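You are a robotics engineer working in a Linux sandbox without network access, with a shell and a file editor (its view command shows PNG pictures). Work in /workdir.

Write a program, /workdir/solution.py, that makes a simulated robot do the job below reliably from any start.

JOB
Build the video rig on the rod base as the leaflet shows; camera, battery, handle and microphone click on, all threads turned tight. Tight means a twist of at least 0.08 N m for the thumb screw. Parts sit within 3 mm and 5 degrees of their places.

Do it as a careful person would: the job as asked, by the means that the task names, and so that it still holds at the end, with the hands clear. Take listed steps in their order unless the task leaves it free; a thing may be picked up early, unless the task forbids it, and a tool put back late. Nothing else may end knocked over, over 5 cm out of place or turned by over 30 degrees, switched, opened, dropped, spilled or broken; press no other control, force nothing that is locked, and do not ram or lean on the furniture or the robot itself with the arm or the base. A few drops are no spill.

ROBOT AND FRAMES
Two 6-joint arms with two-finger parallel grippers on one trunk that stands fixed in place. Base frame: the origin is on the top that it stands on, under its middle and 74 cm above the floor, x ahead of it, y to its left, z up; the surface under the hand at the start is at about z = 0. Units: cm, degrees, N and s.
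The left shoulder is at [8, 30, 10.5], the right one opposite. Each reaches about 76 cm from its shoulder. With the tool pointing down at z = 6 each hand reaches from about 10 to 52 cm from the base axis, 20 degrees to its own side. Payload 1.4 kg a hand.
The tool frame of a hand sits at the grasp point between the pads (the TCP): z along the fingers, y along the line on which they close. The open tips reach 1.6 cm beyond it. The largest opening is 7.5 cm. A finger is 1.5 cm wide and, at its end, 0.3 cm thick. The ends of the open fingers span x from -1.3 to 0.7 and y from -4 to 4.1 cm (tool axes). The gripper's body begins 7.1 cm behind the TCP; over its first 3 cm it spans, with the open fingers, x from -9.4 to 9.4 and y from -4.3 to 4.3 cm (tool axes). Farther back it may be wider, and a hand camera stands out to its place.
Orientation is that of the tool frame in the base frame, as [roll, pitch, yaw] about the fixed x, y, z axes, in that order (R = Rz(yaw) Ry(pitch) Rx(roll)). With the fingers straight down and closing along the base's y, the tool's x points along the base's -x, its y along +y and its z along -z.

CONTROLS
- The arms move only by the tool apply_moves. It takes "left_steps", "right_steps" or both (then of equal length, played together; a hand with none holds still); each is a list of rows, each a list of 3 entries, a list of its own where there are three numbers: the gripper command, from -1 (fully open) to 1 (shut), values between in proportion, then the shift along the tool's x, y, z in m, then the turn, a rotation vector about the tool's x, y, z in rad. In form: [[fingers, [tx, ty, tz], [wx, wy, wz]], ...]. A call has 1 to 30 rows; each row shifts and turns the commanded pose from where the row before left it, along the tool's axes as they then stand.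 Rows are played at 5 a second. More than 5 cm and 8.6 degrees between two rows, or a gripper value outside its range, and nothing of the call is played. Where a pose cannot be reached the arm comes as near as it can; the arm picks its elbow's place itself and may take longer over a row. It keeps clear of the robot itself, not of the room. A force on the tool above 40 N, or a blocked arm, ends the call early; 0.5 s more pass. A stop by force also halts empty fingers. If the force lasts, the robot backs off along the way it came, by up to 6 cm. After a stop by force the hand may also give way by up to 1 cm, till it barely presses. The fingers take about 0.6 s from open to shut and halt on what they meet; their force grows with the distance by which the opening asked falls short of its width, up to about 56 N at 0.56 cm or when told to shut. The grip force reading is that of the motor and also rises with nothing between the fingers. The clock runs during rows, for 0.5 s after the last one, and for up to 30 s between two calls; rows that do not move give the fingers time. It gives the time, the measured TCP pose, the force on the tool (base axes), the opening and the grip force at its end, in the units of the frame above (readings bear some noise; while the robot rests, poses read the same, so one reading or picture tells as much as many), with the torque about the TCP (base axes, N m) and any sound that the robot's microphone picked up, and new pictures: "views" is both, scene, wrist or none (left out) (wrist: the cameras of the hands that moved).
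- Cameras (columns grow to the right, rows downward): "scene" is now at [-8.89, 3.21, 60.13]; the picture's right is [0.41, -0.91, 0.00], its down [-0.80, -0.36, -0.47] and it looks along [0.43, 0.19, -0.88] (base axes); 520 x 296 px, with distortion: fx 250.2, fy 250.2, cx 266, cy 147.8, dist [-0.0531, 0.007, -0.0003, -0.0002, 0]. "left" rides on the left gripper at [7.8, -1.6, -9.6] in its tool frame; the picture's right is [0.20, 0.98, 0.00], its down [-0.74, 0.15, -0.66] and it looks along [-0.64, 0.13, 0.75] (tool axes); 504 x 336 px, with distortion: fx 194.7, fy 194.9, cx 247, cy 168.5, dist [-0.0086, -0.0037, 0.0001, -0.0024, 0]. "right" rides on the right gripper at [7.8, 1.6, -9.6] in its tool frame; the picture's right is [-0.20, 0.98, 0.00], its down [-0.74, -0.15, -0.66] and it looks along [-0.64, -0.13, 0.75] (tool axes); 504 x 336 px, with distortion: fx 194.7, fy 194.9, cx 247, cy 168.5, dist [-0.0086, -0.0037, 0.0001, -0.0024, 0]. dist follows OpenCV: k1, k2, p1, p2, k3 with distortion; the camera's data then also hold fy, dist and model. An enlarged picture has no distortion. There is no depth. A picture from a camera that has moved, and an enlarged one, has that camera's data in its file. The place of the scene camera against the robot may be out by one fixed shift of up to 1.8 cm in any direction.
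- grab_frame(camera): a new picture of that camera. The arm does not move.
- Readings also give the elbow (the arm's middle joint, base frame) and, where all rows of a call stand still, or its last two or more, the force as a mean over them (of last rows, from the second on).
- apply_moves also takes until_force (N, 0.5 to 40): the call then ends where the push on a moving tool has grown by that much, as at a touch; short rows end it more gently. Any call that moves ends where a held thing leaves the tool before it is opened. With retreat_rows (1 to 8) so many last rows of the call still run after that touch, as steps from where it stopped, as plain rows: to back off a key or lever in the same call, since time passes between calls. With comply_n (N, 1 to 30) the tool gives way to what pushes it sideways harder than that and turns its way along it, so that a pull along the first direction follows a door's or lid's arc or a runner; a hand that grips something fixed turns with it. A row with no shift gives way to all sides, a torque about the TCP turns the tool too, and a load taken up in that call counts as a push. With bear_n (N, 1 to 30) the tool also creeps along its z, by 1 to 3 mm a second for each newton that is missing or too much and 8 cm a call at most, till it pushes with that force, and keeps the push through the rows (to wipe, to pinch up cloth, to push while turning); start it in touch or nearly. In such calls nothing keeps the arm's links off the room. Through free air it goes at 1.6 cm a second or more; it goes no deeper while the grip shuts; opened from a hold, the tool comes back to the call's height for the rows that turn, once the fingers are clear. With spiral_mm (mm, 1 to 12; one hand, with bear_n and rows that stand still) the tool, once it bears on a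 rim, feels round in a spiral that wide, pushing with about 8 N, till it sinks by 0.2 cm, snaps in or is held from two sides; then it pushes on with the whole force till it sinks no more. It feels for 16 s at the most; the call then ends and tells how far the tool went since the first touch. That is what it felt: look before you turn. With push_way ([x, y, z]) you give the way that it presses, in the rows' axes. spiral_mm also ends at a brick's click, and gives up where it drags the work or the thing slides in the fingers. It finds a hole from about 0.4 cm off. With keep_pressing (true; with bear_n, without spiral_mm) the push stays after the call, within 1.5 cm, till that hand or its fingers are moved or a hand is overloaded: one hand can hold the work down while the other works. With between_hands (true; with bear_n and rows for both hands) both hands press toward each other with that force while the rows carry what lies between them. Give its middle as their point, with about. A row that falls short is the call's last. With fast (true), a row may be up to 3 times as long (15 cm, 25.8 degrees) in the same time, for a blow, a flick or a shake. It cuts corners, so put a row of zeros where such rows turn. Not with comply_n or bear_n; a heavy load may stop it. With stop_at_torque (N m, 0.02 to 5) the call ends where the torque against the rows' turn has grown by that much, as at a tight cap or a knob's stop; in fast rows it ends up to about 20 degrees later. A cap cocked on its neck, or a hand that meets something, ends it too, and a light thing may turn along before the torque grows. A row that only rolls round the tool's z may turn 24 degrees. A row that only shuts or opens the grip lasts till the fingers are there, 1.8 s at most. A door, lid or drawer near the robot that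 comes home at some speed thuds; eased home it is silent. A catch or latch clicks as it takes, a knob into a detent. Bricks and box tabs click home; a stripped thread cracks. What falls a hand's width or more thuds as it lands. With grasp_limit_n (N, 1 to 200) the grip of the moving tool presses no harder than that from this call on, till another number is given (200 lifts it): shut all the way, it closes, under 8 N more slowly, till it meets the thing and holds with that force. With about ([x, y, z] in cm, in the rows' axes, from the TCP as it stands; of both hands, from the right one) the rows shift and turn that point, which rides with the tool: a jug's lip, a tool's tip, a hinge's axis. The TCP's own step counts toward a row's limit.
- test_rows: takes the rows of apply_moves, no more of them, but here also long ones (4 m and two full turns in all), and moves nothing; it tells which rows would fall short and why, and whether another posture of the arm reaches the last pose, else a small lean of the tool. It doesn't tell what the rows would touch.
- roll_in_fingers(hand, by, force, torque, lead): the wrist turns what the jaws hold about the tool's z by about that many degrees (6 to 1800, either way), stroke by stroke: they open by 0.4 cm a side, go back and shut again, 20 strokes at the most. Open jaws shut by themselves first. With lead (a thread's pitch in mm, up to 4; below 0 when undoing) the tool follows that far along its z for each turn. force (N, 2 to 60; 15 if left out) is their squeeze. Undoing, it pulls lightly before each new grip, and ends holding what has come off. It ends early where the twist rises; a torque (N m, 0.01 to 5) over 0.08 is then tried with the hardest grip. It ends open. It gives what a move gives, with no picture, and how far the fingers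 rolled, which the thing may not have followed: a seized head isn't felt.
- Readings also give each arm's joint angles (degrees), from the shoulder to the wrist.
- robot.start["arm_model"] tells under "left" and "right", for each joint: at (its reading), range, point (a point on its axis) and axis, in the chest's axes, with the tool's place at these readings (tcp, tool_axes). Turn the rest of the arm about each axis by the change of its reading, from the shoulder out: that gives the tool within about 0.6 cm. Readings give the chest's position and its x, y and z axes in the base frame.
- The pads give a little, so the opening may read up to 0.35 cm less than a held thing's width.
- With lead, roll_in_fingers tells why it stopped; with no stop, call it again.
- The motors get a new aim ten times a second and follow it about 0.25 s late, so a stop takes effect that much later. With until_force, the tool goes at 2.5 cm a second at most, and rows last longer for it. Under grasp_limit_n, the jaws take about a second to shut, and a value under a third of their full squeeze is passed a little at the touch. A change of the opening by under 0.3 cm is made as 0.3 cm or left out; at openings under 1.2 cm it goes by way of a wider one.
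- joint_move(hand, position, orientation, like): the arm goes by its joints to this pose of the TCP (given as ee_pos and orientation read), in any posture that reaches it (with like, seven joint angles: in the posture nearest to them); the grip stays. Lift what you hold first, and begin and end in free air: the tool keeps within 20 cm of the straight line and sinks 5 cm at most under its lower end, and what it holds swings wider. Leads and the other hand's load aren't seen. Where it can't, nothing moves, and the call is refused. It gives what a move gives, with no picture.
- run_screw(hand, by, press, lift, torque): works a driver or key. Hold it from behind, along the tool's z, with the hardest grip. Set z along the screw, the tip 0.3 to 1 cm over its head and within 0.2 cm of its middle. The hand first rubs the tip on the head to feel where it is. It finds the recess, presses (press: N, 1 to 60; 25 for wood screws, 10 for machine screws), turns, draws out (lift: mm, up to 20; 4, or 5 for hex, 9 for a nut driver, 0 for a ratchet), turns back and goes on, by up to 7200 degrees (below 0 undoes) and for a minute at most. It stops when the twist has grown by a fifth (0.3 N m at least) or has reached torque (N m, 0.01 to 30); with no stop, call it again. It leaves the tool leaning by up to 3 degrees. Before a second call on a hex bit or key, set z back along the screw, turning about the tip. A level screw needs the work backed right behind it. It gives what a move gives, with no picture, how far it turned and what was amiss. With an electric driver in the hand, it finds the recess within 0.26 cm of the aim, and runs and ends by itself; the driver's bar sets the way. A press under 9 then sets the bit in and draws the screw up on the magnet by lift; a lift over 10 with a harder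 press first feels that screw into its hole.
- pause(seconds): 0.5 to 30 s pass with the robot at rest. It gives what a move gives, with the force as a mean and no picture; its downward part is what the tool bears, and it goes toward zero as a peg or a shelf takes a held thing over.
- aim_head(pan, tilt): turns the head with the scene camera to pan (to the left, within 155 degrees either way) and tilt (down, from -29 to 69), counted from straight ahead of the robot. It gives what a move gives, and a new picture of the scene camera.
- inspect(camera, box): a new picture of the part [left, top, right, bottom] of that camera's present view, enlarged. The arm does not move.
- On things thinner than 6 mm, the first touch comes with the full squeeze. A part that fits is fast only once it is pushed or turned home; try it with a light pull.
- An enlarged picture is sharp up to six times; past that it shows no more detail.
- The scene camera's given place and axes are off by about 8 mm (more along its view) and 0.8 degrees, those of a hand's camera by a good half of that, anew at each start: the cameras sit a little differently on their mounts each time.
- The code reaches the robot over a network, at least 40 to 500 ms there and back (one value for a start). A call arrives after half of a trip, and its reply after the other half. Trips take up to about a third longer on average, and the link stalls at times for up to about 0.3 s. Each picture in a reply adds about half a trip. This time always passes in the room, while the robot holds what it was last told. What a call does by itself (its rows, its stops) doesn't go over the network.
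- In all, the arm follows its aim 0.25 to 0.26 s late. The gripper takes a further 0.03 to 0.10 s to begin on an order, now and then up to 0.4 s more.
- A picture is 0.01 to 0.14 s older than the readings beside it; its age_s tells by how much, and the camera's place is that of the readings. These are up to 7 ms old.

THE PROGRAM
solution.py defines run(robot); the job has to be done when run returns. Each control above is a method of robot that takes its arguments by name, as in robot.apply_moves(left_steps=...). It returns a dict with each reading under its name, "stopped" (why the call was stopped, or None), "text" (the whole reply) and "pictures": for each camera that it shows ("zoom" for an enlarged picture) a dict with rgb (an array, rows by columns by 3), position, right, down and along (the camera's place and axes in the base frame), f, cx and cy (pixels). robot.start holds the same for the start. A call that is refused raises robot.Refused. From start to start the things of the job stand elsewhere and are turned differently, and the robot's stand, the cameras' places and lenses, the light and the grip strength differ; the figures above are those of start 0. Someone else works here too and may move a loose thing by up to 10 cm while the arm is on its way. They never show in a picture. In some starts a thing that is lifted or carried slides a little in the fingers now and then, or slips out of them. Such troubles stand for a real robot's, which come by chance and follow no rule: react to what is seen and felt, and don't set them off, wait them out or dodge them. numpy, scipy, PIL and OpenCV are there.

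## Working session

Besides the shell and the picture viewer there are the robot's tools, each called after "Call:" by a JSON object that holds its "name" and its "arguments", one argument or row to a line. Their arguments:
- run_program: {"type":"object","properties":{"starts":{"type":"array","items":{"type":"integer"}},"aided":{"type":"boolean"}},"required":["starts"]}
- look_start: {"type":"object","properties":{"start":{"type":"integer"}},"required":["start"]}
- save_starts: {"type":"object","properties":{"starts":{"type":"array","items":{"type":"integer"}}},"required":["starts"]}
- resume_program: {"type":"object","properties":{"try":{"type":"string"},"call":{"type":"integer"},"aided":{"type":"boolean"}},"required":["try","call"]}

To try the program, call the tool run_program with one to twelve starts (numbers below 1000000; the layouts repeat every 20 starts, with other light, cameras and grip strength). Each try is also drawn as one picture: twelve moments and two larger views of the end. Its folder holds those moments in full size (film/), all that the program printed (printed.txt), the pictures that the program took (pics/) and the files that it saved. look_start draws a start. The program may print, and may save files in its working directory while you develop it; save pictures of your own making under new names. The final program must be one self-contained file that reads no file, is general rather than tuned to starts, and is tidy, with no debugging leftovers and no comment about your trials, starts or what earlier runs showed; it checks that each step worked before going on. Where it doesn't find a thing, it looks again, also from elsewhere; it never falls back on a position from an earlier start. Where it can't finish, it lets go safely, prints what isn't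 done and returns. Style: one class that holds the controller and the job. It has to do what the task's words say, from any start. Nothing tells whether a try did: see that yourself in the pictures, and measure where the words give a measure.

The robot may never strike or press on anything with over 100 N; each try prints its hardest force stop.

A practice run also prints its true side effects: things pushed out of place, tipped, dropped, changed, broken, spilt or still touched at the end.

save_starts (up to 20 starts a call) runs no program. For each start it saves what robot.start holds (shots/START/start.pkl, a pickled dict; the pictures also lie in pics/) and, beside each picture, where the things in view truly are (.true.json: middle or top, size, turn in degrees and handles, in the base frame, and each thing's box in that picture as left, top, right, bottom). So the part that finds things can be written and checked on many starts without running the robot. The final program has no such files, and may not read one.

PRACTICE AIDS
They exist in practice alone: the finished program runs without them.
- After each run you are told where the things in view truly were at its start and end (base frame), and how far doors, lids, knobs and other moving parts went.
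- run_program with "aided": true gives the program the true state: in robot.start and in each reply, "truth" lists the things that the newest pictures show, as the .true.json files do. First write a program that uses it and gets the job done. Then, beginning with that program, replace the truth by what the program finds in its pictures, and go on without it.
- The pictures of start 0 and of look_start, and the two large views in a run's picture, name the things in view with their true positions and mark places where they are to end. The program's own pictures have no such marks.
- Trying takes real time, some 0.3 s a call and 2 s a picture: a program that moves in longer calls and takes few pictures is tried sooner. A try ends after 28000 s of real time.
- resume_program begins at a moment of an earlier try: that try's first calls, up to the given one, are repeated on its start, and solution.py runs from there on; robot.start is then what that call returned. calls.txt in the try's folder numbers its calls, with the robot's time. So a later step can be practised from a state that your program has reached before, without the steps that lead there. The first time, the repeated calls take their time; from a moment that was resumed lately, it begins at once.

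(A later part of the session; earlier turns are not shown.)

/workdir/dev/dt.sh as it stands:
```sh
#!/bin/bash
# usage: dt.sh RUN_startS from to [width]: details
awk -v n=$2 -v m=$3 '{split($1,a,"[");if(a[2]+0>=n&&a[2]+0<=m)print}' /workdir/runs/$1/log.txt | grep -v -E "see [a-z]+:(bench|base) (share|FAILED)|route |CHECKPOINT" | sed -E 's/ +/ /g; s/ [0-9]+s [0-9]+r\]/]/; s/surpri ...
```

```bash
cd /workdir/dev; cat ../src/g_hands.py
```

```text
    # ------------------------------------------------------------ taking and leaving

    def regard(self, name, *cameras, carrier=None, least=0.6):
        """Look closely at a part and at what is around it; tells whether the part was seen."""
        views = [self.take(camera, self.outline_of(name, 2.0), 6.0 if camera == "scene" else 3.0) for camera in cameras]
        self.observe_bench(views)
        for other in {carrier, self.parents[name]} & set(PARTS) & set(self.parts):
            self.doubt(other, 0.02, 0.1)
            self.follow(views, other, SLIPS[:1])
        carried = self.parents[name] in HANDS and name not in self.entered
        return self.follow(views, name, SLIPS if carried else SLIPS[:2], least)

    def review(self, name, hand, carrier=None):
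        """Look at a part and its place with a hand's camera and the head's; tells whether the part was seen."""
        self.observe_bench([self.take(hand)])
        return self.regard(name, hand, "scene", carrier=carrier)

    def confirm(self, name):
        """Look at a part with the free hands' cameras, from several sides if need be; tells whether it was seen.

        A loose part that does not show as expected is looked for afresh around there.
        """
        middle, used = self.middle(name), []
        for hand in sorted(2 * HANDS, key=lambda hand: SIDE[hand] * (self.values["stand"][1, 3] - middle[1])):
            if self.held(hand) or not self.peer(hand, middle, 23, used):
                continue
            if self.regard(name, hand, "scene", least=0.7) and self.regard(name, hand, least=0.75):
                return True
            if name not in self.entered and self.shows(hand, name) > 0.6:
                self.refuted[name] = carry(self.pose(name), self.model(name).solids[self.parts[name].key].middle[None])[0]
                self.forget(name)
                self.search([self.take(hand)], [name])
                return name in self.parts and self.regard(name, hand, "scene")
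        self.park(*HANDS)
        return self.regard(name, "scene", least=0.75)

    def seize(self, name, move):
        """Close a hand on a part."""
        hand, kind = move.hand, self.parts[name]

        def tool(back):
            return self.pose(name) @ move.grasp @ frame(-back * Z)
        self.set_fingers(hand, kind.opening(move.width))
        self.travel(hand, self.joints_for(hand, tool(APPROACH), 16))
        for back in (2.0, 0.0):
            self.doubt(name, 0.1, 0.5)
            before = tool(0)
            seen = self.regard(name, hand, *{self.parents[name]} & set(HANDS), least=kind.faintest + 0.25)
            if not seen or max(np.divide(apart(before, tool(0)), (1.5, 20))) > 1:
                self.misses.append(name)
                raise RuntimeError(f"the {name} is not where it was")
            self.slide(hand, self.within_reach(hand, tool(back), 8), 0.6, 16)
        self.settle(hand, self.within_reach(hand, tool(0), 8), 0.1)
        self.set_fingers(hand, 0, grasp_limit_n=200)
        self.handled.add(name)
        if self.opening(hand) < EMPTY or abs(self.opening(hand) + 0.1 - move.width) > 0.3 + 0.05 * move.width:
            self.set_fingers(hand, kind.opening(move.width))
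            self.misses.append(name)
            raise RuntimeError(f"the fingers did not close on the {name}")
        self.misses.clear()
        self.attach(name, hand)
        offset = to_twist(self.values[name] @ move.grasp) * [1, 0, 1, 0, 1, 0]
        play = (0.02, 0.15) if kind.firm else (0.1, 2)
        self.add(name, hand, from_twist(offset) @ inverse(move.grasp), looseness(kind, np.eye(4), *play))
        self.doubt(name, 0.1, 2)

    def pick(self, name, move):
        """Take a part from where it lies or from the other hand."""
        giver = self.parents[name]
        self.seize(name, move)
        if giver in HANDS:
            self.relax(*HANDS)
            self.set_fingers(giver, self.parts[name].opening(self.opening(giver) + 0.1))
            self.withdraw(giver)
        else:
            self.relax(move.hand)
            self.slide(move.hand, shifted(self.pose(move.hand), 3.5 * Z), 0.6, 16)
        self.doubt(name, 0.1, 1.5)
        self.regard(name, move.hand, giver if giver in HANDS else "scene")

    def withdraw(self, hand):
        self.slide(hand, self.pose(hand) @ frame(-APPROACH * Z), 0.8, 16)

    def hand_over(self, name, move):
        """Hold a part out and take it with the other hand."""
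        giver = self.parents[name]
        self.travel(giver, self.meeting(name, giver, inverse(self.values[name]), move.grasp))
        self.doubt(name, 0.15, 2.5)
        self.regard(name, giver, "scene")
        self.pick(name, move)

    def short_of(self, place, gap):
        """The pose of a part that is so many cm short of a place."""
        return self.pose(place.carrier) @ shifted(place.offset, gap * place.out)

    def gap(self, name, place):
        """How many cm a part is short of a place."""
        return (self.middle(name, self.relation(name, place.carrier)[0]) - self.middle(name, place.offset)) @ place.out

    def tool_at(self, name, place, gap):
        """The tool's pose that sets a held part straight before its place, which is near by."""
        if apart(self.pose(name), self.short_of(place, gap))[1] > 12:
            raise RuntimeError(f"the {name} has turned in the fingers")
        return shifted(self.short_of(place, gap), place.aside) @ inverse(self.values[name])

    def front(self, name, place):
        """The points of a part that go first into a place."""
        points = self.model(name).points
        ahead = points @ (place.out @ place.offset[:3, :3])
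        return points[ahead < ahead.min() + 0.3]

    def line_up(self, name, place, gap, tolerance):
        """Bring the front of a held part right before its opening."""
        self.settle(self.parents[name], self.tool_at(name, place, place.depth + gap), tolerance,
                    carry(self.values[name], self.front(name, place)), place.out)

    def advance(self, name, place, gap, step):
        """Ease a held part toward its place, and give the gap that is left."""
        hand = self.parents[name]
        self.shake(hand, self.line(hand, self.tool_at(name, place, gap), step), 1.4, 5)
        return self.gap(name, place)

    def has_slid(self, name, hold):
        return max(np.divide(apart(hold, inverse(self.values[name])), (0.6, 6))) > 1

    def present(self, name, place):
        """Carry a part to just before its place; tells whether it still lies in the fingers as planned."""
        hand, hold = self.parents[name], inverse(self.values[name])
        self.travel(hand, self.joints_for(hand, self.short_of(place, place.depth + 1.5) @ hold))
        self.doubt(name, 0.15, 2.5)
        self.review(name, hand, place.carrier)
        if self.has_slid(name, hold):
            return False
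        self.line_up(name, place, 0.7, 1.0)
        if not self.review(name, hand, place.carrier) and place.depth:
            raise RuntimeError(f"the {name} is not to be seen in the fingers")
        return True

    def look_across(self, name, place):
        """Have the other hand's camera look at a part and its opening from the side."""
        hand = self.parents[name]
        point = carry(self.pose(name), self.front(name, place)).mean(0)
        along = unit(point - self.pose(hand + " camera")[:3, 3])
        if any(self.peer(other_hand(hand), point, reach, [], along) for reach in (23, 28, 33)):
            self.observe_bench([self.take(other_hand(hand))])
            self.regard(name, other_hand(hand), hand, "scene", carrier=place.carrier)
            self.park(other_hand(hand))

    def sight_tip(self, name, place):
        """Find the tip of a held rod with the other hand's camera from two sides, as its own camera can't tell its height."""
        hand, slot, along, used = other_hand(self.parents[name]), self.slots[name], Z, []
        tip = carry(self.pose(name), self.front(name, place)).mean(0)
        self.cov[slot, slot] += without_spin(self.parts[name], spread(0.2, 2.0))
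        for _ in range(2):
            if any(self.peer(hand, tip, reach, used, along) for reach in (23, 28, 33)):
                self.observe_bench([self.take(hand)])
                self.regard(name, hand, "scene", carrier=place.carrier)
                along = unit((tip - self.pose(hand + " camera")[:3, 3]) * [1, 0, 1])
        self.park(hand)

    def enter(self, name, place):
        """Ease the front of a held part into its opening; where it catches, look again and try beside that.

        Tells whether it is in, or else has to be taken anew.
        """
        hand, hold, first = self.parents[name], inverse(self.values[name]), unit(np.cross(place.out, X))
        stages = [(0.85 if PARTS[name] == "rod" else 0.65, min(0.3, place.depth / 4))] + [(1.3, 0.75)] * int(place.depth > 2)
        for attempt, radius in enumerate(3 * [0] + 3 * [0.13] + 3 * [0.2]):
            angle = np.radians(120 * attempt + 60 * (attempt // 6))
            place.aside = radius * (np.cos(angle) * first + np.sin(angle) * np.cross(place.out, first))
            self.line_up(name, place, 0.35, 0.06)
            if all(self.advance(name, place, place.depth - push, 0.2) < place.depth - need for push, need in stages):
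                return True
            self.relax(hand)
            self.doubt(name, 0.05, 1.5)
            self.review(name, hand, place.carrier)
            self.retreat(name, place)
            if self.has_slid(name, hold):
                return False
            if PARTS[name] == "rod":
                self.sight_tip(name, place)
            elif attempt in (1, 4):
                self.doubt(name, 0.1, 1.0)
                self.look_across(name, place)
        raise RuntimeError(f"the {name} did not go in")

    def retreat(self, name, place):
        """Draw a held part straight out of its opening."""
        hand, left = self.parents[name], place.depth + 0.6 - self.gap(name, place)
        if left > 0:
            self.shake(hand, self.line(hand, shifted(self.pose(hand), left * unit(place.way)), 0.4), 1.4, 5)
        self.entered.pop(name, None)

    def put(self, name, move):
        """Set a held part down at a place, or fit it there; tells whether it got so far."""
        self.relabel(name, move.turn)
        move.grasp = move.turn @ move.grasp
        move.to.aside = np.zeros(3)
        if not self.present(name, move.to) or move.to.depth and not self.enter(name, move.to):
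            return False
        if move.to.step:
            self.entered[name] = move
        self.finish(name, move.to)
        self.leave(name, move)
        return True

    def finish(self, name, place, allowance=-0.04):
        """Take a part that has entered its place the rest of the way."""
        kind = PARTS[name] if place.step else None
        if kind == "screw":
            return self.screw_in(name, place)
        if place.depth > 2 and not self.deepen(name, place):
            return
        if kind in ("support", "hood", "green", "orange"):
            self.trim(name, place, allowance)
        else:
            self.advance(name, place, -0.8 if kind == "rod" else -0.3 if place.depth else -0.45, 0.5)

    def trim(self, name, place, allowance):
        """Shift a part that is only slid on till it is seen at its place; this also straightens the rods in their bores."""
        rider = name if place.carrier == "base" else place.carrier
        aim = allowance - 0.3 * (PARTS[name] != "support")
        for _ in range(5):
            self.advance(name, place, aim, 0.4)
            self.doubt(name, 0.05, 0.5)
            if rider != name:
                self.doubt(rider, 0.12, 0.8)
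            self.regard(name, self.parents[name], "scene", carrier=place.carrier)
            short = self.gap(name, place) - allowance if rider == name else 0
            aside = self.middle(rider, self.relation(rider, "base")[0])[0] + HOOD_LEAN * (rider == "hood")
            if abs(short) < 0.07 and abs(aside) < 0.05:
                break
            aim = np.clip(aim - short, allowance - 1, allowance + 1)
            place.aside = (place.aside - aside * X).clip(-0.45, 0.45)

    def deepen(self, name, place):
        """Feed a part in bit by bit; where it sticks, ease off and see how it lies.

        Tells whether it is all but home, or else had better be let go and taken again.
        """
        hand, stalls = self.parents[name], 0
        if PARTS[name] in ("rod", "green", "orange"):
            self.set_fingers(hand, 0, grasp_limit_n=6)
        for _ in range(12):
            aim = max(self.gap(name, place) - 1.3, 0)
            stalls = stalls + 1 if self.advance(name, place, aim, 0.4) > aim + 0.6 else 0
            if stalls:
                self.relax(hand)
                self.doubt(name, 0.1, 2.0)
                self.review(name, hand, place.carrier)
                if stalls > 1 and PARTS[name] == "rod" and self.gap(name, place) < place.depth - 1.2:
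                    return False
                self.advance(name, place, min(self.gap(name, place) + 0.5, place.depth - 0.6), 0.3)
            elif aim < 0.4:
                return True
        raise RuntimeError(f"the {name} sticks")

    def release(self, name, place):
        """Take it that a part now rests at a place, where it may have sunk in."""
        gap = min(self.gap(name, place), 0.2 if place.out[2] else np.inf)
        pose = shifted(place.offset, gap * place.out)
        play = (0.04 + 0.2 * place.out, 0.7) if place.depth > 2 else (0.15, 2.5)
        self.add(name, place.carrier, pose, looseness(self.parts[name], pose, *play))

    def leave(self, name, move):
        """Let go of a part at its place and see where it has come to rest."""
        hand = move.hand
        if self.held(hand):
            self.release(name, move.to)
            self.relax(hand)
            self.set_fingers(hand, 0, grasp_limit_n=3)
            self.set_fingers(hand, self.parts[name].opening(move.width))
        self.withdraw(hand)
        if not self.review(name, hand):
            raise RuntimeError(f"the {name} did not stay where it was put")
        if not move.to.depth:
            self.ground(name)
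            if not self.lies_steadily(name):
                raise RuntimeError(f"the {name} has toppled")

    # ------------------------------------------------------------ fastening

    def screw_in(self, name, place):
        """Run a thumb screw down stroke by stroke, then have its twist measured."""
        hand, kind = self.parents[name], self.parts[name]
        turns = frame(axes=turn(2, np.radians(np.arange(0, 360, 7.5))) @ turn(1, np.pi))
        for stroke in range(40):
            seat = self.short_of(place, 0)[:3, 3]
            middle = seat * [1, 1, 0] + (self.pose(name)[2, 3] + 1.85) * Z
            turns = turns[np.argsort(self.joints_for(hand, shifted(turns, middle))[:, 5])]
            postures = self.joints_for(hand, shifted(turns, middle), 4)
            free = np.flatnonzero((leeway(postures) > 0.5) & (self.room(hand, postures, 3.0, [name]) > 0.3))
            spans = [span for span in np.split(free, np.flatnonzero(np.diff(free) > 1) + 1) if len(span) > 3]
            if not spans:
                raise RuntimeError(f"no room to turn the {name}")
            span = min(spans, key=lambda span: np.abs(postures[span, 5] - self.joints(hand)[5]).min())[:30]
            self.wind(hand, postures, span[0])
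            self.set_fingers(hand, 0, grasp_limit_n=20)
            path = self.joints_for(hand, shifted(turns[span], middle - np.outer(np.linspace(0.1, 0.25, len(span)), Z)), 4)
            rows = self.rows(hand, path, np.sign(np.gradient(path, axis=0)) * FRICTION_LAG)
            resisted = self.play({hand: rows}, stop_at_torque=0.1) or self.lag(hand)[5] > np.radians(1)
            if stroke == 0:
                self.add(name, "base", shifted(place.offset, (middle - seat - 1.85) * Z), looseness(kind, np.eye(4), 0.05, 2))
            self.set_fingers(hand, 3.0)
            self.doubt(name, 0.1, 2.5)
            if not self.regard(name, hand):
                raise RuntimeError(f"the {name} is not in its hole")
            if self.gap(name, place) < (0.15 if resisted else 0) and self.tighten(hand, postures, span[len(span) // 3]):
                return self.tight.add(name)
        raise RuntimeError(f"the {name} did not come tight")

    def wind(self, hand, postures, index):
        """Turn the wrist through some postures, from the nearest one to this one."""
        now = np.abs(postures[:, 5] - self.joints(hand)[5]).argmin()
        self.drive(hand, postures[np.linspace(now, index, abs(now - index) + 1).round().astype(int)])

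    def tighten(self, hand, postures, index):
        """Twist a thumb screw on from one of some postures; tells whether the twist rose well above what counts as tight."""
        self.wind(hand, postures, index)
        self.settle(hand, self.values["stand"] @ skeleton(hand, postures[index])[2] @ self.values[hand], 0.1)
        reply = self.note(self.robot.roll_in_fingers(hand=hand, by=120, force=15, torque=0.14, lead=0.8))
        self.aims[hand] = self.motors[hand]
        self.set_fingers(hand, 3.0, grasp_limit_n=200)
        return "rose to the torque" in (reply["stopped"] or "")

    def pressing_pose(self, name, spot, tried):
        """The hand and the tool's pose that set the lowest corner of the fingertips on a spot and bend the arm least."""
        yaw, lean, side = np.radians(corners(np.arange(-180, 180, 15), np.arange(-45, 46, 5), np.arange(-45, 46, 5))).T
        axes = turn(2, yaw) @ turn(1, np.pi - lean) @ turn(0, side)
        tips = FINGERTIP - TIP_CORNER * np.clip(4 * axes[:, 2], -1, 1)
        tools, offers = frame(spot - np.einsum("nij,nj->ni", axes, tips), axes), []
        for hand in HANDS:
            joints, above = self.joints_for(hand, tools), self.joints_for(hand, shifted(tools, 2.5 * Z))
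            lags = lags_for(hand, joints, 30)
            costs = np.degrees(np.abs(lags).max(1)) + 40 * (1 + axes[:, 2, 2])
            costs += 2 * np.linalg.norm(above - self.joints(hand), axis=1) + 30 * tried.count(hand)
            order = np.argsort(costs)
            order = order[np.min([leeway(at[order]) for at in (joints, above, joints + lags)], 0) > 0.5][:150]
            if len(order):
                clear = ((self.room(hand, joints[order], 0.0, [name], None, 1.0, True) > 0.6)
                         & (self.room(hand, self.joints_for(hand, shifted(tools[order], 0.3 * Z)), 0.0, (), None, 1.0, True) > 0.12))
                offers += [(costs[index], hand, tools[index]) for index in order[clear][:1]]
        if not offers:
            raise RuntimeError(f"no way to press on the {name}")
        return min(offers, key=lambda offer: offer[0])[1:]

    def clicked(self, name):
        """Whether as many snaps have been heard as there are parts that click on, up to this one."""
        return self.snaps > list(PRESS_POINTS).index(name)

    def click(self, name, tried):
        """Press a part straight down with the fingertips, harder and harder, till it is heard to snap."""
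        hand, tool = self.pressing_pose(name, carry(self.pose(name), np.array([PRESS_POINTS[name]]))[0], tried)
        tried.append(hand)
        held_at = inverse(self.pose(name)) @ tool
        self.travel(hand, self.joints_for(hand, shifted(tool, 2.5 * Z)))
        self.set_fingers(hand, 0, grasp_limit_n=200)
        self.review(name, hand)
        tool = self.pose(name) @ held_at
        self.settle(hand, shifted(tool, 0.6 * Z), 0.1, FINGERTIP[None], Z)
        self.shake(hand, self.line(hand, shifted(tool, -0.8 * Z), 0.3), 1.4, 5)
        posture, touch, force = self.joints(hand), self.pose(hand), 4
        while not self.clicked(name) and force < 34 and np.linalg.norm((self.pose(hand) - touch)[:2, 3]) < 1.0:
            self.push(hand, posture, np.r_[np.linspace(force, force + 5, 4), 2 * [force + 5]])
            force += 5
        self.push(hand, posture, np.linspace(force, 0, 8))
        self.slide(hand, shifted(self.pose(hand), 2.5 * Z), 0.6, 16)
        self.doubt(name, 0.15, 1.0)
        if not self.review(name, hand) and not self.clicked(name):
            raise RuntimeError(f"the {name} did not stay on its seat")

    def push(self, hand, posture, forces):
        lags = np.outer(forces, lags_for(hand, posture, 1))
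        lags *= np.minimum(1, np.where(lags > 0, UPPER - posture, posture - LOWER).clip(0.01) / np.abs(lags).clip(1e-6)).min(1)[:, None]
        self.play({hand: self.rows(hand, np.array(len(forces) * [posture]), lags)})
```

```bash
cd /workdir/dev; grep -A28 "TROUBLE BUG" ../runs/063_start62/log.txt | cut -c1-200 | head -50; grep -B25 "TROUBLE BUG" ../runs/063_start62/log.txt | cut -c1-200 | grep -v "resync"
```

```text
[368 1019s 1417r] TROUBLE BUG ~~~~^^^^^^^^^^^^^^^^^^^^
  File "solution.py", line 2577, in call
    r = getattr(s.r, name)(**k); s.n += 1; s.pics += len(r.get('pictures') or {})
           ~~~~~~~~~~~~^^
Refused: row 3 steps farther than a row can; nothing moved
 row 3 steps farther than a row can; nothing moved ['fit', 'fit', 'fetch', 'bring', 'put', 'put', 'finish', 'screw_in', 'tighten', 'wind', 'drive', 'play', 'play', 'call', 'call', '_answer']
[368 1019s 1417r] CHECKPOINT trouble
Trouble: row 3 steps farther than a row can; nothing moved.
[368 1019s 1417r] RECOVER False
[370 1023s 1418r]   play left 1 {} lag [ 0.05 -0.04  0.11 -0.06 -0.06  0.32] F [-0.3, 0.2, -0.7] w 4.0 []
[371 1026s 1420r]   route left 2 nodes 0.1s to [-62.   1. 106.  73. -29.  91.]
[374 1029s 1423r]   see left:bench share 1.01 n 104 surprise 1.3 moved 0.09cm 0.1deg
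[374 1029s 1423r]   see scene:bench share 1.05 n 56 surprise 0.1 moved 0.00cm 0.0deg
[374 1029s 1423r]   see left:base share 1.01 n 234 surprise 0.4 moved 0.03cm 0.0deg colour 0.84
[374 1029s 1423r]   see scene:base share 1.04 n 31 surprise 0.2 moved 0.02cm 0.1deg colour 0.86
[374 1029s 1423r]   see left:thumb screw 2 share 1.01 n 60 surprise 2.3 moved 0.21cm 1.0deg colour 0.92
[374 1029s 1423r]   see scene:thumb screw 2 FAILED n 0
[375 1029s 1424r]   see left:bench share 1.01 n 104 surprise 0.9 moved 0.02cm 0.0deg
[375 1029s 1424r]   see left:base share 1.01 n 240 surprise 0.9 moved 0.03cm 0.0deg colour 0.83
[375 1029s 1424r]   see left:thumb screw 2 share 1.01 n 60 surprise 0.9 moved 0.03cm 0.5deg colour 0.92
[375 1029s 1424r] VERIFY thumb screw 2 True [ 3.02  7.39  5.05  0.01  0.01 -0.  ] error 0.52 []
[375 1029s 1424r] CHECKPOINT STEP far thumb screw
[376 1032s 1425r]   play left 1 {} lag [-0.29 -0.23  0.22 -0.13 -0.2   0.13] F [0.4, -0.2, -0.3] w 3.09 []
[376 1032s 1425r]   route left 2 nodes 0.1s to [-38.  10.  99.  72.   1.  99.]
[378 1035s 1427r]   see left:bench FAILED n 3
[344 946s 1337r]   see left:thumb screw 2 share 0.99 n 67 surprise 0.2 moved 0.02cm 0.2deg colour 0.93
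[347 957s 1344r]   play left 1 {'grasp_limit_n': 20} lag [-0.09 -0.01 -0.1  -0.   -0.14  0.29] F [-0.8, 1.5, -0.1] w 1.81 []
[348 963s 1356r]   play left 30 {'stop_at_torque': 0.1} lag [-0.35 -0.29  0.4  -0.31  0.76  0.71] F [1.6, 0.4, 1.1] w 1.81 []
[349 964s 1357r]   play left 1 {} lag [-0.08  0.03 -0.13 -0.19  0.17  0.31] F [0.8, 0.2, 0.1] w 3.0 []
[350 964s 1358r]   see left:bench FAILED n 1
[350 964s 1358r]   see left:base share 0.87 n 277 surprise 0.2 moved 0.02cm 0.1deg colour 0.91
[350 964s 1358r]   see left:thumb screw 2 share 0.97 n 69 surprise 0.5 moved 0.05cm 0.1deg colour 0.93
[353 975s 1364r]   play left 1 {'grasp_limit_n': 20} lag [-0.2   0.12 -0.15 -0.23 -0.26 -0.02] F [0.0, 0.3, 0.7] w 1.81 []
[354 982s 1375r]   play left 30 {'stop_at_torque': 0.1} lag [-0.36  0.    0.58 -0.47  0.81  1.  ] F [1.7, 0.2, 1.9] w 1.81 []
[355 983s 1377r]   play left 1 {} lag [-0.34  0.37 -0.29 -0.02  0.22  0.56] F [0.7, -0.2, 0.0] w 3.0 []
[356 983s 1377r]   see left:bench FAILED n 1
[356 983s 1377r]   see left:base share 0.86 n 277 surprise 0.1 moved 0.00cm 0.0deg colour 0.89
[356 983s 1378r]   see left:thumb screw 2 share 1.00 n 69 surprise 0.4 moved 0.05cm 0.3deg colour 0.93
[359 993s 1384r]   play left 1 {'grasp_limit_n': 20} lag [-0.21  0.1  -0.29 -0.1  -0.32 -0.08] F [2.1, -0.5, -0.1] w 1.79 []
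[360 1000s 1395r]   play left 30 {'stop_at_torque': 0.1} lag [-0.36  0.12  0.07  0.07  0.43  0.6 ] F [2.5, 0.1, 2.4] w 1.79 []
[361 1001s 1396r]   play left 1 {} lag [-0.03  0.11 -0.1   0.05  0.12  0.52] F [1.0, -1.1, 0.7] w 3.0 []
[362 1001s 1397r]   see left:bench FAILED n 1
[362 1001s 1397r]   see left:base share 0.85 n 267 surprise 0.3 moved 0.04cm 0.0deg colour 0.91
[362 1001s 1398r]   see left:thumb screw 2 share 0.97 n 67 surprise 0.3 moved 0.03cm 0.3deg colour 0.93
[365 1011s 1403r]   play left 1 {'grasp_limit_n': 20} lag [-0.2  -0.24  0.23 -0.26 -0.21  0.18] F [1.2, -1.0, 0.0] w 1.81 []
[366 1018s 1414r]   play left 30 {'stop_at_torque': 0.1} lag [-0.58 -0.43  0.54 -0.29  0.51  1.08] F [1.5, -1.3, 2.2] w 1.81 []
[367 1019s 1416r]   play left 1 {} lag [-0.3  -0.41  0.51 -0.35  0.37  0.5 ] F [0.2, -0.1, 0.9] w 3.0 []
[368 1019s 1416r]   see left:bench FAILED n 1
[368 1019s 1417r]   see left:base share 0.83 n 268 surprise 0.4 moved 0.04cm 0.0deg colour 0.90
[368 1019s 1417r]   see left:thumb screw 2 share 1.02 n 67 surprise 0.3 moved 0.05cm 0.2deg colour 0.93
[368 1019s 1417r] TROUBLE BUG ~~~~^^^^^^^^^^^^^^^^^^^^
```

```bash
cd /workdir/dev; cat ../src/e_move.py
```

```text
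    # ------------------------------------------------------------ moving

    def obstacles(self, skip=()):
        fixed = [(self.stand, self.values["stand"]), (self.keep_out, np.eye(4)), (self.furniture, np.eye(4))]
        return fixed + [(kind.model, self.pose(name)) for name, kind in self.parts.items() if name not in skip]

    def room(self, hand, joints, opening, skip=(), load=None, cap=1.0, ahead=False):
        """The least room around an arm, its hand and the points of its load, for each posture.

        When planning ahead, the other arm counts as parked.
        """
        arm, arm_radii, tools = arm_balls(hand, joints)
        arm, tools = carry(self.values["stand"], arm), self.values["stand"] @ tools @ self.values[hand]
        middles, radii = hand_balls(hand, opening)
        points, radii = carry(tools, middles), radii + 0.12 * np.minimum(radii, 3)
        if load is not None:
            points, radii = np.concatenate([points, carry(tools, load)], 1), np.r_[radii, np.zeros(len(load))]
        coarse = (radii > 1) | (np.arange(len(radii)) % 8 == 0)
        between = np.linalg.norm(points[:, coarse, None] - arm[:, None, :10], axis=3)
        least = (between - radii[coarse, None] - arm_radii[:10]).min((1, 2)) - 0.6
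        points = np.concatenate([points, arm[:, 3:]], 1)
        radii = np.broadcast_to(np.r_[radii, arm_radii[3:] + 0.3], points.shape[:2])
        room = np.minimum(points[..., 2] - radii - floor_height(points) - self.headroom, cap)
        others, other_radii = self.balls(other_hand(hand), parked(other_hand(hand)) if ahead else None)
        other_radii = other_radii + 0.7 * (other_radii > 3.5)
        near = cdist(points.reshape(-1, 3), others[other_radii > 3]).min(1).reshape(room.shape) < (14 if ahead else 20)
        room[near] = np.minimum(room[near], (cdist(points[near], others) - other_radii).min(1) - radii[near])
        for model, pose in self.obstacles(skip if ahead else [*skip, self.held(hand)]):
            near = np.sum((points - carry(pose, model.middle[None])[0]) ** 2, 2) < (model.radius + radii + cap) ** 2
            room[near] = np.minimum(room[near], gaps(model, carry(inverse(pose), points[near]), radii[near], cap))
        return np.minimum(room.min(1), least)

    def load(self, hand):
        name = self.held(hand)
        return None if name is None else carry(self.values[name], self.parts[name].hull)

    def route(self, hand, goal):
        """Postures that lead to a goal clear of everything; away from both ends the room has to widen."""
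        ends, load, burden = np.array([self.joints(hand), goal]), self.load(hand), self.burden(hand)
        end_tools = skeleton(hand, ends)[2]
        lifted = np.vstack([solve_arm(hand, shifted(end_tools @ frame(-back * Z), up * Z))
                            for back, up in ((0, 3), (2.5, 0), (5, 0), (9, 0), (0, 7), (4, 4), (0, 12))]).clip(LOWER, UPPER)

        def room(joints):
            return self.room(hand, joints, self.opening(hand), (), load, self.margin + 0.1)
        allowed = np.minimum(0.7 * room(ends), room(ends) - 0.05)
        least_leeway = min(leeway_under(hand, ends, *burden).min(), -5) - 1
        for widening, count, scatter in ((0.12, 250, 0.2), (0.05, 400, 0.35), (0.02, 600, 0.5)):
            def free(joints):
                distance, angle = apart(skeleton(hand, joints)[2][:, None], end_tools)
                wanted = np.minimum((allowed + widening * (distance + angle / 8)).min(1), self.margin)
                return (room(joints) >= wanted) & (leeway_under(hand, joints, *burden) > least_leeway)
            blend, height = self.rng.uniform(-0.15, 1.15, (count, 1)).clip(0, 1), self.rng.uniform(0, 1.2, (count, 1))
            nodes = ends[0] + blend * (ends[1] - ends[0])
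            nodes = np.vstack([nodes + height * (raised(nodes) - nodes), np.repeat(lifted, count // 50, 0)])
            nodes = np.vstack([lifted, raised(ends), nodes + scatter * self.rng.standard_normal(nodes.shape)]).clip(LOWER, UPPER)
            path = shortest_way(np.vstack([ends, nodes[free(nodes)]]), free)
            if path is not None:
                return path
        raise RuntimeError(f"no clear way for the {hand} arm")

    def rows(self, hand, path, lags):
        """Rows that aim the motors by some lags beyond true postures, and the motors' last aim."""
        motors, burden = path - self.values[hand + " arm"], self.burden(hand)
        aims = (motors - sag(hand, motors, *burden) - torques(hand, motors, *burden) / STIFFNESS
                + lags + BACKLASH * np.clip(2 * lags / FRICTION_LAG, -1, 1)).clip(LOWER - RESERVE, UPPER + RESERVE)
        tools = skeleton(hand, np.vstack([self.aims[hand], aims]))[2]
        steps = to_twist(inverse(tools[:-1]) @ tools[1:])
        return [[self.grip[hand], (step[:3] / 100).tolist(), step[3:].tolist()] for step in steps], aims[-1]

    def play(self, orders, **options):
        """Play each hand's rows and keep track of the motors' aims; tells whether a twist ended them."""
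        steps = {hand + "_steps": rows for hand, (rows, _) in orders.items()}
        reply = self.note(self.robot.apply_moves(**steps, **options))
        stopped = reply["stopped"] or "out of reach" in reply["text"] and "a row fell short"
        for hand, (_, aim) in orders.items():
            self.aims[hand] = self.motors[hand] if stopped else aim
        if stopped and "torque grew" not in stopped:
            raise RuntimeError(f"a move was stopped: {stopped}")
        return bool(stopped)

    def relax(self, *hands, beyond=0.0):
        """Take the aims back to where the arms are, so that they carry their burdens and no longer push."""
        most = max(np.abs(self.lag(hand)).sum() for hand in hands)
        shares = np.linspace(1, 0, min(int(most / 0.04) + 3, 31))[1:, None]
        if most > beyond:
            self.play({hand: self.rows(hand, self.joints(hand) + 0 * shares, shares * self.lag(hand)) for hand in hands})

    def assume_lag(self, hand, lags):
        self.aims[hand] = self.aims[hand] + lags - self.lag(hand)

    def drive(self, hand, path):
        """Go through postures in free air, where each joint that runs trails by its friction."""
        self.relax(hand, beyond=0.06)
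        for piece in np.array_split(path, -(-len(path) // 29)):
            before, anchor, lags = self.motors[hand], self.joints(hand), [self.lag(hand).clip(-FRICTION_LAG, FRICTION_LAG)]
            piece = np.vstack([(anchor + piece[0]) / 2, piece])
            for joints in piece:
                moving = np.abs(joints - anchor) > np.radians(0.03)
                lags.append(np.where(moving, np.sign(joints - anchor) * FRICTION_LAG, lags[-1]))
                anchor = np.where(moving, joints, anchor)
            self.play({hand: self.rows(hand, piece, np.array(lags[1:]))})
            if self.held(hand) and self.opening(hand) < EMPTY:
                raise RuntimeError(f"the {self.held(hand)} has slipped out of the fingers")
            off = apart(*skeleton(hand, np.array([piece[-1], self.joints(hand)]))[2])[0]
            if off > 0.7 and np.linalg.norm(self.reply[hand + "_contact_force"]) > 10 + self.burden(hand)[1]:
                raise RuntimeError(f"the {hand} hand has met something")
            ran = np.abs(self.motors[hand] - before) > np.radians(0.15)
            self.assume_lag(hand, np.where(ran, lags[-1], self.lag(hand).clip(-1.5 * FRICTION_LAG, 1.5 * FRICTION_LAG)))
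            if off > 4:
                raise RuntimeError(f"the {hand} arm did not follow")

    def shake(self, hand, path, strength=2.5, fading=9):
        """Go through postures with a tremble that frees the joints of friction and fades at the end."""
        self.relax(hand, beyond=0.06)
        points, axes, tool = skeleton(hand, path[-1])
        signs = np.array(list(itertools.product((1, -1), repeat=6))) * FRICTION_LAG
        pattern = signs[np.linalg.norm(signs @ np.cross(axes, tool[:3, 3] + 2 * tool[:3, 2] - points), axis=1)[:32].argmin()]
        path = np.vstack([path] + fading * [path[-1]])
        left = np.arange(len(path))[::-1]
        lags = strength * np.outer(np.minimum(left / fading, 1) * (-1) ** left, pattern)
        for piece in np.array_split(np.arange(len(path)), -(-len(path) // 30)):
            self.play({hand: self.rows(hand, path[piece], lags[piece])})

    def glide(self, hand, postures):
        """Go through postures by the joints, easing in and out of each leg."""
        path = []
        for a, b in zip(postures, postures[1:]):
            tools = skeleton(hand, np.linspace(a, b, 21))[2]
            distance, angle = apart(tools[:-1], tools[1:])
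            shares = np.linspace(0, 1, int(20 * 1.5 * max(distance.max() / 4, angle.max() / 7)) + 3)[1:, None]
            path += list(a + (3 * shares ** 2 - 2 * shares ** 3) * (b - a))
        self.drive(hand, np.array(path))

    def travel(self, hand, joints):
        """Go to a posture through free air, with the other arm out of the way."""
        self.park(other_hand(hand))
        self.glide(hand, self.route(hand, joints))

    def idle(self, hand):
        """Whether a hand is empty but still out over the work."""
        return self.held(hand) is None and np.abs(self.joints(hand) - parked(hand)).max() > 0.2

    def park(self, *hands):
        for hand in filter(self.idle, hands):
            self.glide(hand, self.route(hand, parked(hand)))

    def line(self, hand, tool, step, lean=0.0):
        """Postures along the straight way to a pose of the tool."""
        now = self.pose(hand)
        distance, angle = apart(now, tool)
        shares = np.sin(np.linspace(0, np.pi / 2, int(1.5 * max(distance, angle / 4) / step) + 3)[1:, None])
        path = self.joints_for(hand, now @ from_twist(shares * to_twist(inverse(now) @ tool)), lean)
        if leeway(path).min() < -4:
            raise RuntimeError(f"out of the {hand} arm's reach")
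        return path

    def slide(self, hand, tool, step=0.8, lean=0.0):
        self.drive(hand, self.line(hand, tool, step, lean))

    def within_reach(self, hand, tool, lean):
        return self.values["stand"] @ skeleton(hand, self.joints_for(hand, tool, lean))[2] @ self.values[hand]

    def settle(self, hand, tool, tolerance, points=np.zeros((1, 3)), loose=np.zeros(3)):
        """Shake the arm in free air till these points of the tool are in place, less exactly along one way."""
        if max(np.divide(apart(self.pose(hand), tool), (1.5, 3))) > 1:
            self.slide(hand, tool)
        for attempt in range(5):
            self.shake(hand, self.joints_for(hand, tool[None]))
            self.assume_lag(hand, 0.4 * self.lag(hand).clip(-FRICTION_LAG, FRICTION_LAG))
            errors = carry(self.pose(hand), points) - carry(tool, points)
            if np.linalg.norm(errors - 0.7 * np.outer(errors @ loose, loose), axis=1).max() < tolerance + 0.015 * attempt:
                break

    def set_fingers(self, hand, opening, **options):
        self.grip[hand] = float(np.clip(1 - 2 * opening / WIDEST, -1, 1))
        self.play({hand: ([[self.grip[hand], [0, 0, 0], [0, 0, 0]]], self.aims[hand])}, **options)

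    def obscured(self, hand, point, eyes):
        """Which lines of sight to a point the other arm or a thing blocks."""
        spots = (point + np.linspace(0.08, 0.8, 14)[:, None, None] * (eyes - point)).reshape(-1, 3)
        middles, radii = self.balls(other_hand(hand))
        room = [gaps(model, carry(inverse(pose), spots), np.zeros(len(spots)), 1) for model, pose in self.obstacles()
                if np.linalg.norm(carry(pose, model.middle[None]) - point) > 1]
        return (np.min(room + [(cdist(spots, middles) - radii).min(1)], 0).reshape(14, -1) < 0.3).any(0)

    def peer(self, hand, point, reach, used, across=np.zeros(3)):
        """Bring a hand's camera to a new posture that sees a point from this far, best at right angles to some way."""
        self.park(other_hand(hand))
        yaw, lean, side = np.radians(corners(np.arange(-180, 180, 15), np.arange(-45, 76, 15), (-45, -25, 0, 25, 45))).T
        tools = frame(axes=turn(2, yaw) @ turn(1, np.pi - lean) @ turn(0, side))
        mount = self.values[hand + " camera"]
        gaze = unit(mount[:3, 2] - 0.3 * mount[:3, 1])
        tools[:, :3, 3] = point - tools[:, :3, :3] @ (mount[:3, 3] + reach * gaze)
        joints = self.joints_for(hand, tools)
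        gazes, joints = tools[leeway(joints) > 3, :3, :3] @ gaze, joints[leeway(joints) > 3]
        if not len(joints):
            return False
        costs = 4 * np.linalg.norm(gazes + Z, axis=1) + 10 * np.abs(gazes @ across) + 8 * self.obscured(hand, point, point - reach * gazes)
        costs += 0.3 * np.linalg.norm(joints - self.joints(hand), axis=1)
        for other in used:
            costs += 6 * np.exp(-np.linalg.norm(joints - other, axis=1))
        for index in np.argsort(costs):
            if self.room(hand, joints[index:index + 1], self.opening(hand), (), self.load(hand), 5.0) > self.margin + 0.5:
                self.travel(hand, joints[index])
                used.append(joints[index])
                return True
        return False

    def calibrate(self, hand):
        """Learn the arm's errors from looks at the rod base in different postures."""
        used, seen = [], 0
        for point, reach in (((2, 6), 30), ((0, 0), 25), ((6, 8), 23), ((0, -3), 23), ((0, 5), 22), ((3, 3), 28), ((5, 0), 26), ((0, 0), 32)):
            if not self.peer(hand, np.r_[point, 5] + 3 * SIDE[hand] * Y, reach, used):
                continue
            view = self.take(hand)
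            if self.observe(view, "bench", 0.55, 1 if seen else 4):
                seen += 1
                self.observe(view, hand, 0.6, 2)
                self.learn_board(view)
                if seen == 5:
                    return
        if seen < 2:
            raise RuntimeError(f"the {hand} hand's camera did not find the rod base")
```

```bash
cd /workdir/dev; ./dt.sh 063_start70 925 1060 200 | grep -v "resync\|settle" | head -150
```

```text
[927] advance to 6.35 got 7.17 lag [-0.19 0.71 0.33 0.55 -0.68 0.16] F [0.3, -0.1, 2.7] side [0.11 -0.09 -0.01] [-1.48 -0.66 0.01]
[931] see left:hood share 0.92 n 200 sur 3.3 moved 0.07cm 0.1deg colour 0.75
[931] see scene:hood share 0.95 n 324 sur 1.2 moved 0.06cm 0.1deg colour 0.84
[931] see left:orange filter share 0.73 n 395 sur 10.2 moved 0.35cm 4.3deg colour 0.66
[931] see scene:orange filter FAILED n 200
[937] advance to 6.35 got 7.09 lag [-0.08 0.36 0.8 -0.07 -0.42 0.11] F [0.3, 0.1, 1.5] side [0.07 0.02 -0.01] [-1.01 -0.46 0.]
[941] see left:hood share 0.88 n 182 sur 2.7 moved 0.03cm 0.1deg colour 0.65
[941] see scene:hood share 0.82 n 307 sur 0.8 moved 0.01cm 0.1deg colour 0.78
[941] see left:orange filter share 0.71 n 394 sur 0.9 moved 0.03cm 0.9deg colour 0.66
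[941] see scene:orange filter share 0.65 n 116 sur 6.4 moved 0.06cm 0.9deg colour 0.31
[946] advance to 6.35 got 7.12 lag [0.05 0.77 0.27 0.52 -0.39 0.21] F [-0.5, 0.4, 2.0] side [-0.19 -0.26 -0.] [-1.32 -0.72 -0.17]
[950] see left:hood share 0.86 n 205 sur 1.5 moved 0.02cm 0.1deg colour 0.66
[950] see scene:hood share 0.85 n 325 sur 1.2 moved 0.01cm 0.0deg colour 0.79
[950] see left:orange filter share 0.77 n 394 sur 2.3 moved 0.12cm 1.4deg colour 0.65
[950] see scene:orange filter FAILED n 198
[951] PLAN orange filter 0.2s 42>l40:0.7
[951] PUT orange filter left orange filter [-0.07 16.59 4.57 -0.02 -0. -0.]
[955] see left:hood share 0.90 n 216 sur 1.1 moved 0.05cm 0.1deg colour 0.62
[955] see scene:hood share 0.80 n 297 sur 1.1 moved 0.03cm 0.0deg colour 0.80
[955] see left:orange filter share 0.73 n 393 sur 0.5 moved 0.02cm 0.8deg colour 0.68
[955] see scene:orange filter FAILED n 213
[959] see left:hood share 0.86 n 200 sur 4.9 moved 0.06cm 0.1deg colour 0.67
[959] see scene:hood share 0.84 n 274 sur 0.9 moved 0.04cm 0.1deg colour 0.80
[959] see left:orange filter share 0.72 n 395 sur 0.2 moved 0.01cm 0.0deg colour 0.67
[959] see scene:orange filter FAILED n 213
[964] advance to 6.35 got 7.07 lag [0. 0.35 0.75 0.19 -0.29 0.19] F [-0.4, 0.0, -0.3] side [0.05 -0.21 -0.] [-1.09 -0.61 -0.04]
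[968] see left:hood share 0.83 n 179 sur 2.4 moved 0.07cm 0.1deg colour 0.62
[968] see scene:hood share 0.82 n 307 sur 0.7 moved 0.06cm 0.1deg colour 0.77
[968] see left:orange filter share 0.74 n 393 sur 0.4 moved 0.02cm 0.4deg colour 0.64
[968] see scene:orange filter FAILED n 208
[972] advance to 6.35 got 7.10 lag [-0. 0.67 0.48 0.21 -0.15 0.14] F [-0.9, 0.2, 1.0] side [0.01 -0.1 -0.01] [-1.05 -0.77 0.01]
[976] see left:hood share 0.78 n 180 sur 4.9 moved 0.06cm 0.2deg colour 0.62
[976] see scene:hood share 0.82 n 320 sur 1.6 moved 0.05cm 0.2deg colour 0.80
[976] see left:orange filter share 0.71 n 395 sur 7.2 moved 0.21cm 3.8deg colour 0.65
[976] see scene:orange filter FAILED n 215
[977] ACROSS orange filter
[983] see right:hood share 0.98 n 294 sur 0.7 moved 0.04cm 0.1deg colour 0.58
[983] see left:hood share 0.88 n 177 sur 1.5 moved 0.05cm 0.1deg colour 0.71
[983] see scene:hood share 0.85 n 298 sur 0.5 moved 0.05cm 0.1deg colour 0.82
[983] see right:orange filter share 0.73 n 318 sur 2.3 moved 0.06cm 0.5deg colour 0.60
[983] see left:orange filter share 0.67 n 397 sur 3.7 moved 0.04cm 0.6deg colour 0.69
[983] see scene:orange filter FAILED n 214
[989] advance to 6.35 got 7.04 lag [0.06 0.6 0.34 0.36 -0.4 0.4] F [-1.3, 0.7, 0.6] side [-0.12 -0.2 -0.01] [-1.12 -0.43 -0.09]
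[993] see left:hood share 0.89 n 204 sur 1.3 moved 0.03cm 0.1deg colour 0.71
[993] see scene:hood share 0.85 n 343 sur 0.5 moved 0.02cm 0.1deg colour 0.82
[993] see left:orange filter share 0.72 n 393 sur 1.8 moved 0.11cm 0.9deg colour 0.66
[993] see scene:orange filter share 0.68 n 208 sur 17.5 moved 0.12cm 0.9deg colour 0.38
[997] advance to 6.35 got 7.05 lag [0.19 0.28 0.84 -0.17 -0.42 0.28] F [-0.1, -0.4, 1.6] side [-0.22 -0.16 -0.01] [-0.89 -0.25 -0.39]
[1001] see left:hood share 0.99 n 180 sur 2.5 moved 0.06cm 0.2deg colour 0.68
[1001] see scene:hood share 0.91 n 347 sur 0.8 moved 0.06cm 0.1deg colour 0.80
[1001] see left:orange filter share 0.75 n 392 sur 1.9 moved 0.12cm 1.7deg colour 0.66
[1001] see scene:orange filter FAILED n 203
[1005] advance to 6.35 got 7.05 lag [0.07 0.53 0.39 0.46 -0.53 0.31] F [-0.6, 0.9, 1.2] side [-0.21 -0.34 -0.01] [-1.27 -0.47 -0.24]
[1009] see left:hood share 0.90 n 202 sur 1.5 moved 0.04cm 0.1deg colour 0.68
[1009] see scene:hood share 0.82 n 346 sur 2.0 moved 0.04cm 0.1deg colour 0.78
[1009] see left:orange filter share 0.74 n 394 sur 0.2 moved 0.00cm 0.2deg colour 0.67
[1009] see scene:orange filter FAILED n 114
[1010] ACROSS orange filter
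[1016] see right:hood share 1.02 n 238 sur 0.6 moved 0.01cm 0.0deg colour 0.70
[1016] see left:hood share 0.91 n 197 sur 1.4 moved 0.02cm 0.0deg colour 0.57
[1016] see scene:hood share 0.82 n 336 sur 0.5 moved 0.00cm 0.0deg colour 0.77
[1016] see right:orange filter share 0.65 n 306 sur 1.9 moved 0.18cm 0.3deg colour 0.60
[1016] see left:orange filter share 0.71 n 393 sur 1.2 moved 0.23cm 0.2deg colour 0.68
[1016] see scene:orange filter share 0.81 n 202 sur 21.0 moved 0.26cm 0.2deg colour 0.68
[1022] advance to 6.35 got 7.14 lag [0.03 0.67 0.46 0.27 -0.39 0.27] F [-0.2, 0.3, 1.5] side [0.03 -0.24 -0.01] [-1.19 -0.59 -0.12]
[1026] see left:hood share 0.89 n 207 sur 0.8 moved 0.02cm 0.1deg colour 0.64
[1026] see scene:hood share 0.84 n 348 sur 1.7 moved 0.03cm 0.0deg colour 0.80
[1026] see left:orange filter share 0.76 n 396 sur 2.1 moved 0.10cm 1.1deg colour 0.64
[1026] see scene:orange filter FAILED n 201
[1032] advance to 6.35 got 7.11 lag [0.1 0.42 0.73 0.14 -0.4 0.16] F [-1.4, -0.1, 0.5] side [-0.28 -0.19 -0.] [-1.13 -0.55 -0.34]
[1036] see left:hood share 0.85 n 207 sur 6.4 moved 0.06cm 0.1deg colour 0.66
[1036] see scene:hood share 0.80 n 342 sur 1.3 moved 0.02cm 0.0deg colour 0.78
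[1036] see left:orange filter share 0.77 n 395 sur 1.2 moved 0.10cm 1.2deg colour 0.64
[1036] see scene:orange filter FAILED n 203
[1039] advance to 6.35 got 7.07 lag [0.07 0.43 0.68 0.05 -0.43 0.11] F [-0.9, 0.4, 0.4] side [-0.11 -0.43 -0.] [-1.07 -0.48 -0.31]
[1043] see left:hood share 0.85 n 200 sur 3.7 moved 0.04cm 0.1deg colour 0.63
[1043] see scene:hood share 0.80 n 340 sur 0.5 moved 0.01cm 0.1deg colour 0.77
[1043] see left:orange filter share 0.77 n 395 sur 0.5 moved 0.03cm 0.0deg colour 0.65
[1043] see scene:orange filter FAILED n 207
[1049] advance to 6.35 got 7.02 lag [-0.14 0.5 0.43 0.44 -0.27 0.17] F [-0.6, 0.5, 1.1] side [0.35 0.02 -0.01] [-1.11 -0.69 0.21]
[1053] see left:hood share 0.82 n 182 sur 0.9 moved 0.03cm 0.1deg colour 0.63
[1053] see scene:hood share 0.80 n 326 sur 0.9 moved 0.03cm 0.0deg colour 0.80
[1053] see left:orange filter share 0.72 n 392 sur 0.8 moved 0.06cm 0.4deg colour 0.66
[1053] see scene:orange filter share 0.72 n 204 sur 6.4 moved 0.07cm 0.4deg colour 0.30
[1054] TROUBLE the orange filter did not go in ['fit', 'fit', 'fetch', 'bring', 'put', 'put', 'enter']
[1054] RECOVER False
[1055] play left 1 {'grasp_limit_n': 200} lag [-0.04 0. -0.36 0.62 -0.09 0.18] F [1.1, -0.1, 0.6] w 3.14 []
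[1058] see left:orange filter share 0.76 n 396 sur 0.3 moved 0.02cm 0.7deg colour 0.65
[1058] see scene:orange filter FAILED n 207
```

```bash
cd /workdir/dev; grep -n "STEP\|PLAN\|PUT \|PICK\|HAND" ../runs/063_start70/log.txt | cut -c1-190 | sed -n '/green/,$p' | head -50; cat ov.py; cat pp.py
```

```text
1067:[775 2073s 2509r] CHECKPOINT STEP green filter
1074:[781 2101s 2526r] PLAN green filter 0.3s 29>r30:1.4
1075:[781 2101s 2526r] PICK green filter right w 0.6 grasp [-0.3   0.    9.02] [ 0.5   0.   -0.87]
1092:[795 2132s 2550r] PLAN green filter 0.2s 28>r29:1.0
1093:[795 2132s 2550r] PUT green filter right green filter [-0.02 14.48  4.65 -0.01 -0.   -0.01]
1227:[869 2287s 2764r] CHECKPOINT STEP orange filter
1233:[873 2302s 2774r] PLAN orange filter 0.3s 44>l45:1.9
1234:[873 2302s 2774r] PICK orange filter left w 3.2 grasp [0.   0.42 8.92] [-0.   -0.71 -0.71]
1251:[887 2340s 2808r] PLAN orange filter 0.2s 44>l47:0.3
1252:[887 2340s 2808r] PUT orange filter left orange filter [-0.07 16.59  4.57 -0.02 -0.   -0.  ]
1352:[951 2487s 2985r] PLAN orange filter 0.2s 42>l40:0.7
1353:[951 2487s 2985r] PUT orange filter left orange filter [-0.07 16.59  4.57 -0.02 -0.   -0.  ]
1531:[1060 2726s 3330r] CHECKPOINT STEP orange filter
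1536:[1062 2726s 3331r] PLAN orange filter 0.1s 42>l41:0.6
1537:[1062 2726s 3331r] PUT orange filter left orange filter [ 0.09 16.55  4.58 -0.01  0.01 -0.  ]
1614:[1104 2819s 3464r] PLAN orange filter 0.2s 49>l48:0.3
1615:[1104 2819s 3464r] PUT orange filter left orange filter [ 0.09 16.55  4.58 -0.01  0.01 -0.  ]
1793:[1212 3060s 3808r] PLAN orange filter 1.3s 49>l0:12.2
1794:[1212 3060s 3808r] PUT orange filter left None [-8.46 37.46  0.92  0.64  0.66  1.47]
1846:[1238 3100s 3869r] CHECKPOINT STEP orange filter
1852:[1242 3124s 3876r] PLAN orange filter 0.0s FAIL
1864:[1247 3136s 3887r] PLAN orange filter 0.0s FAIL
1881:[1254 3146s 3896r] CHECKPOINT STEP orange filter
1887:[1258 3160s 3904r] PLAN orange filter 0.0s FAIL
1899:[1263 3171s 3915r] PLAN orange filter 0.0s FAIL
1916:[1270 3182s 3923r] CHECKPOINT STEP orange filter
1922:[1274 3195s 3930r] PLAN orange filter 0.0s FAIL
1934:[1279 3207s 3939r] PLAN orange filter 0.0s FAIL
1951:[1286 3216s 3947r] CHECKPOINT STEP orange filter
1958:[1290 3229s 3954r] PLAN orange filter 0.0s FAIL
1970:[1295 3240s 3963r] PLAN orange filter 0.0s FAIL
1987:[1302 3250s 3971r] CHECKPOINT STEP orange filter
1993:[1306 3264s 3978r] PLAN orange filter 0.0s FAIL
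2005:[1311 3275s 3989r] PLAN orange filter 0.0s FAIL
2022:[1318 3286s 3999r] CHECKPOINT STEP orange filter
2028:[1322 3299s 4006r] PLAN orange filter 0.0s FAIL
2040:[1327 3311s 4017r] PLAN orange filter 0.0s FAIL
import sys,glob,cv2,numpy as np
run=sorted(glob.glob(f'/workdir/runs/{sys.argv[1]}*'))[0];a=sys.argv[2:]
fs=sorted(glob.glob(run+'/ov/*.jpg'));num=lambda f:int(f[-8:-4])
sel=[]
for x in a:
    if '-' in x: lo,hi=map(int,x.split('-'));sel+=[f for f in fs if lo<=num(f)<=hi]
    else: sel+=[f for f in fs if num(f)==int(x)]
n=len(sel);cols=1 if n==1 else 2 if n<=4 else 3 if n<=9 else 4;w=min(1040,1500//cols);h=w*2//3
M=np.zeros((h*((n+cols-1)//cols),w*cols,3),np.uint8)
for k,f in enumerate(sel):
    i=cv2.imread(f);s=min(w/i.shape[1],h/i.shape[0]);i=cv2.resize(i,None,fx=s,fy=s,interpolation=cv2.INTER_AREA)[:h,:w];M[k//cols*h:k//cols*h+i.shape[0],k%cols*w:k%cols*w+i.shape[1]]=i
cv2.imwrite('/tmp/ov.png',M);print(n,'pictures')
# pp.py RUN:k ... : the program's pictures by the dev call number
import cv2,numpy as np,glob,sys,pickle,os
def pics(run):
    c=pickle.load(open(f'/workdir/runs/{run}/calls.pkl','rb'))
    ns=[n for n,name,k,r in c if name in('inspect','grab_frame','aim_head')]
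    fs=sorted((f for f in glob.glob(f'/workdir/runs/{run}/pics/*.png') if not os.path.basename(f).startswith('000')),key=lambda f:int(os.path.basename(f).split('_')[0]))
    return list(zip(ns,fs))
if __name__=='__main__':
    out=[]
    for a in sys.argv[1:]:
        run,n=a.split(':');n,_,k=n.partition('.')
        L=[f for m,f in pics(run) if m>=int(n)];f=L[int(k or 0)];im=cv2.imread(f);im=np.uint8(255*(im/255)**.55)
        im=cv2.resize(im,(630,420) if im.shape[0]>300 else (630,359),interpolation=cv2.INTER_CUBIC);im=np.pad(im,((0,420-len(im)),(0,0),(0,0)))
        cv2.putText(im,a+' '+os.path.basename(f),(4,16),0,.5,(0,0,255),1);out.append(im)
    out+=[0*out[0]]*(len(out)%2)
    cv2.imwrite('/tmp/h.png',np.vstack([np.hstack(out[i:i+2]) for i in range(0,len(out),2)]))
```

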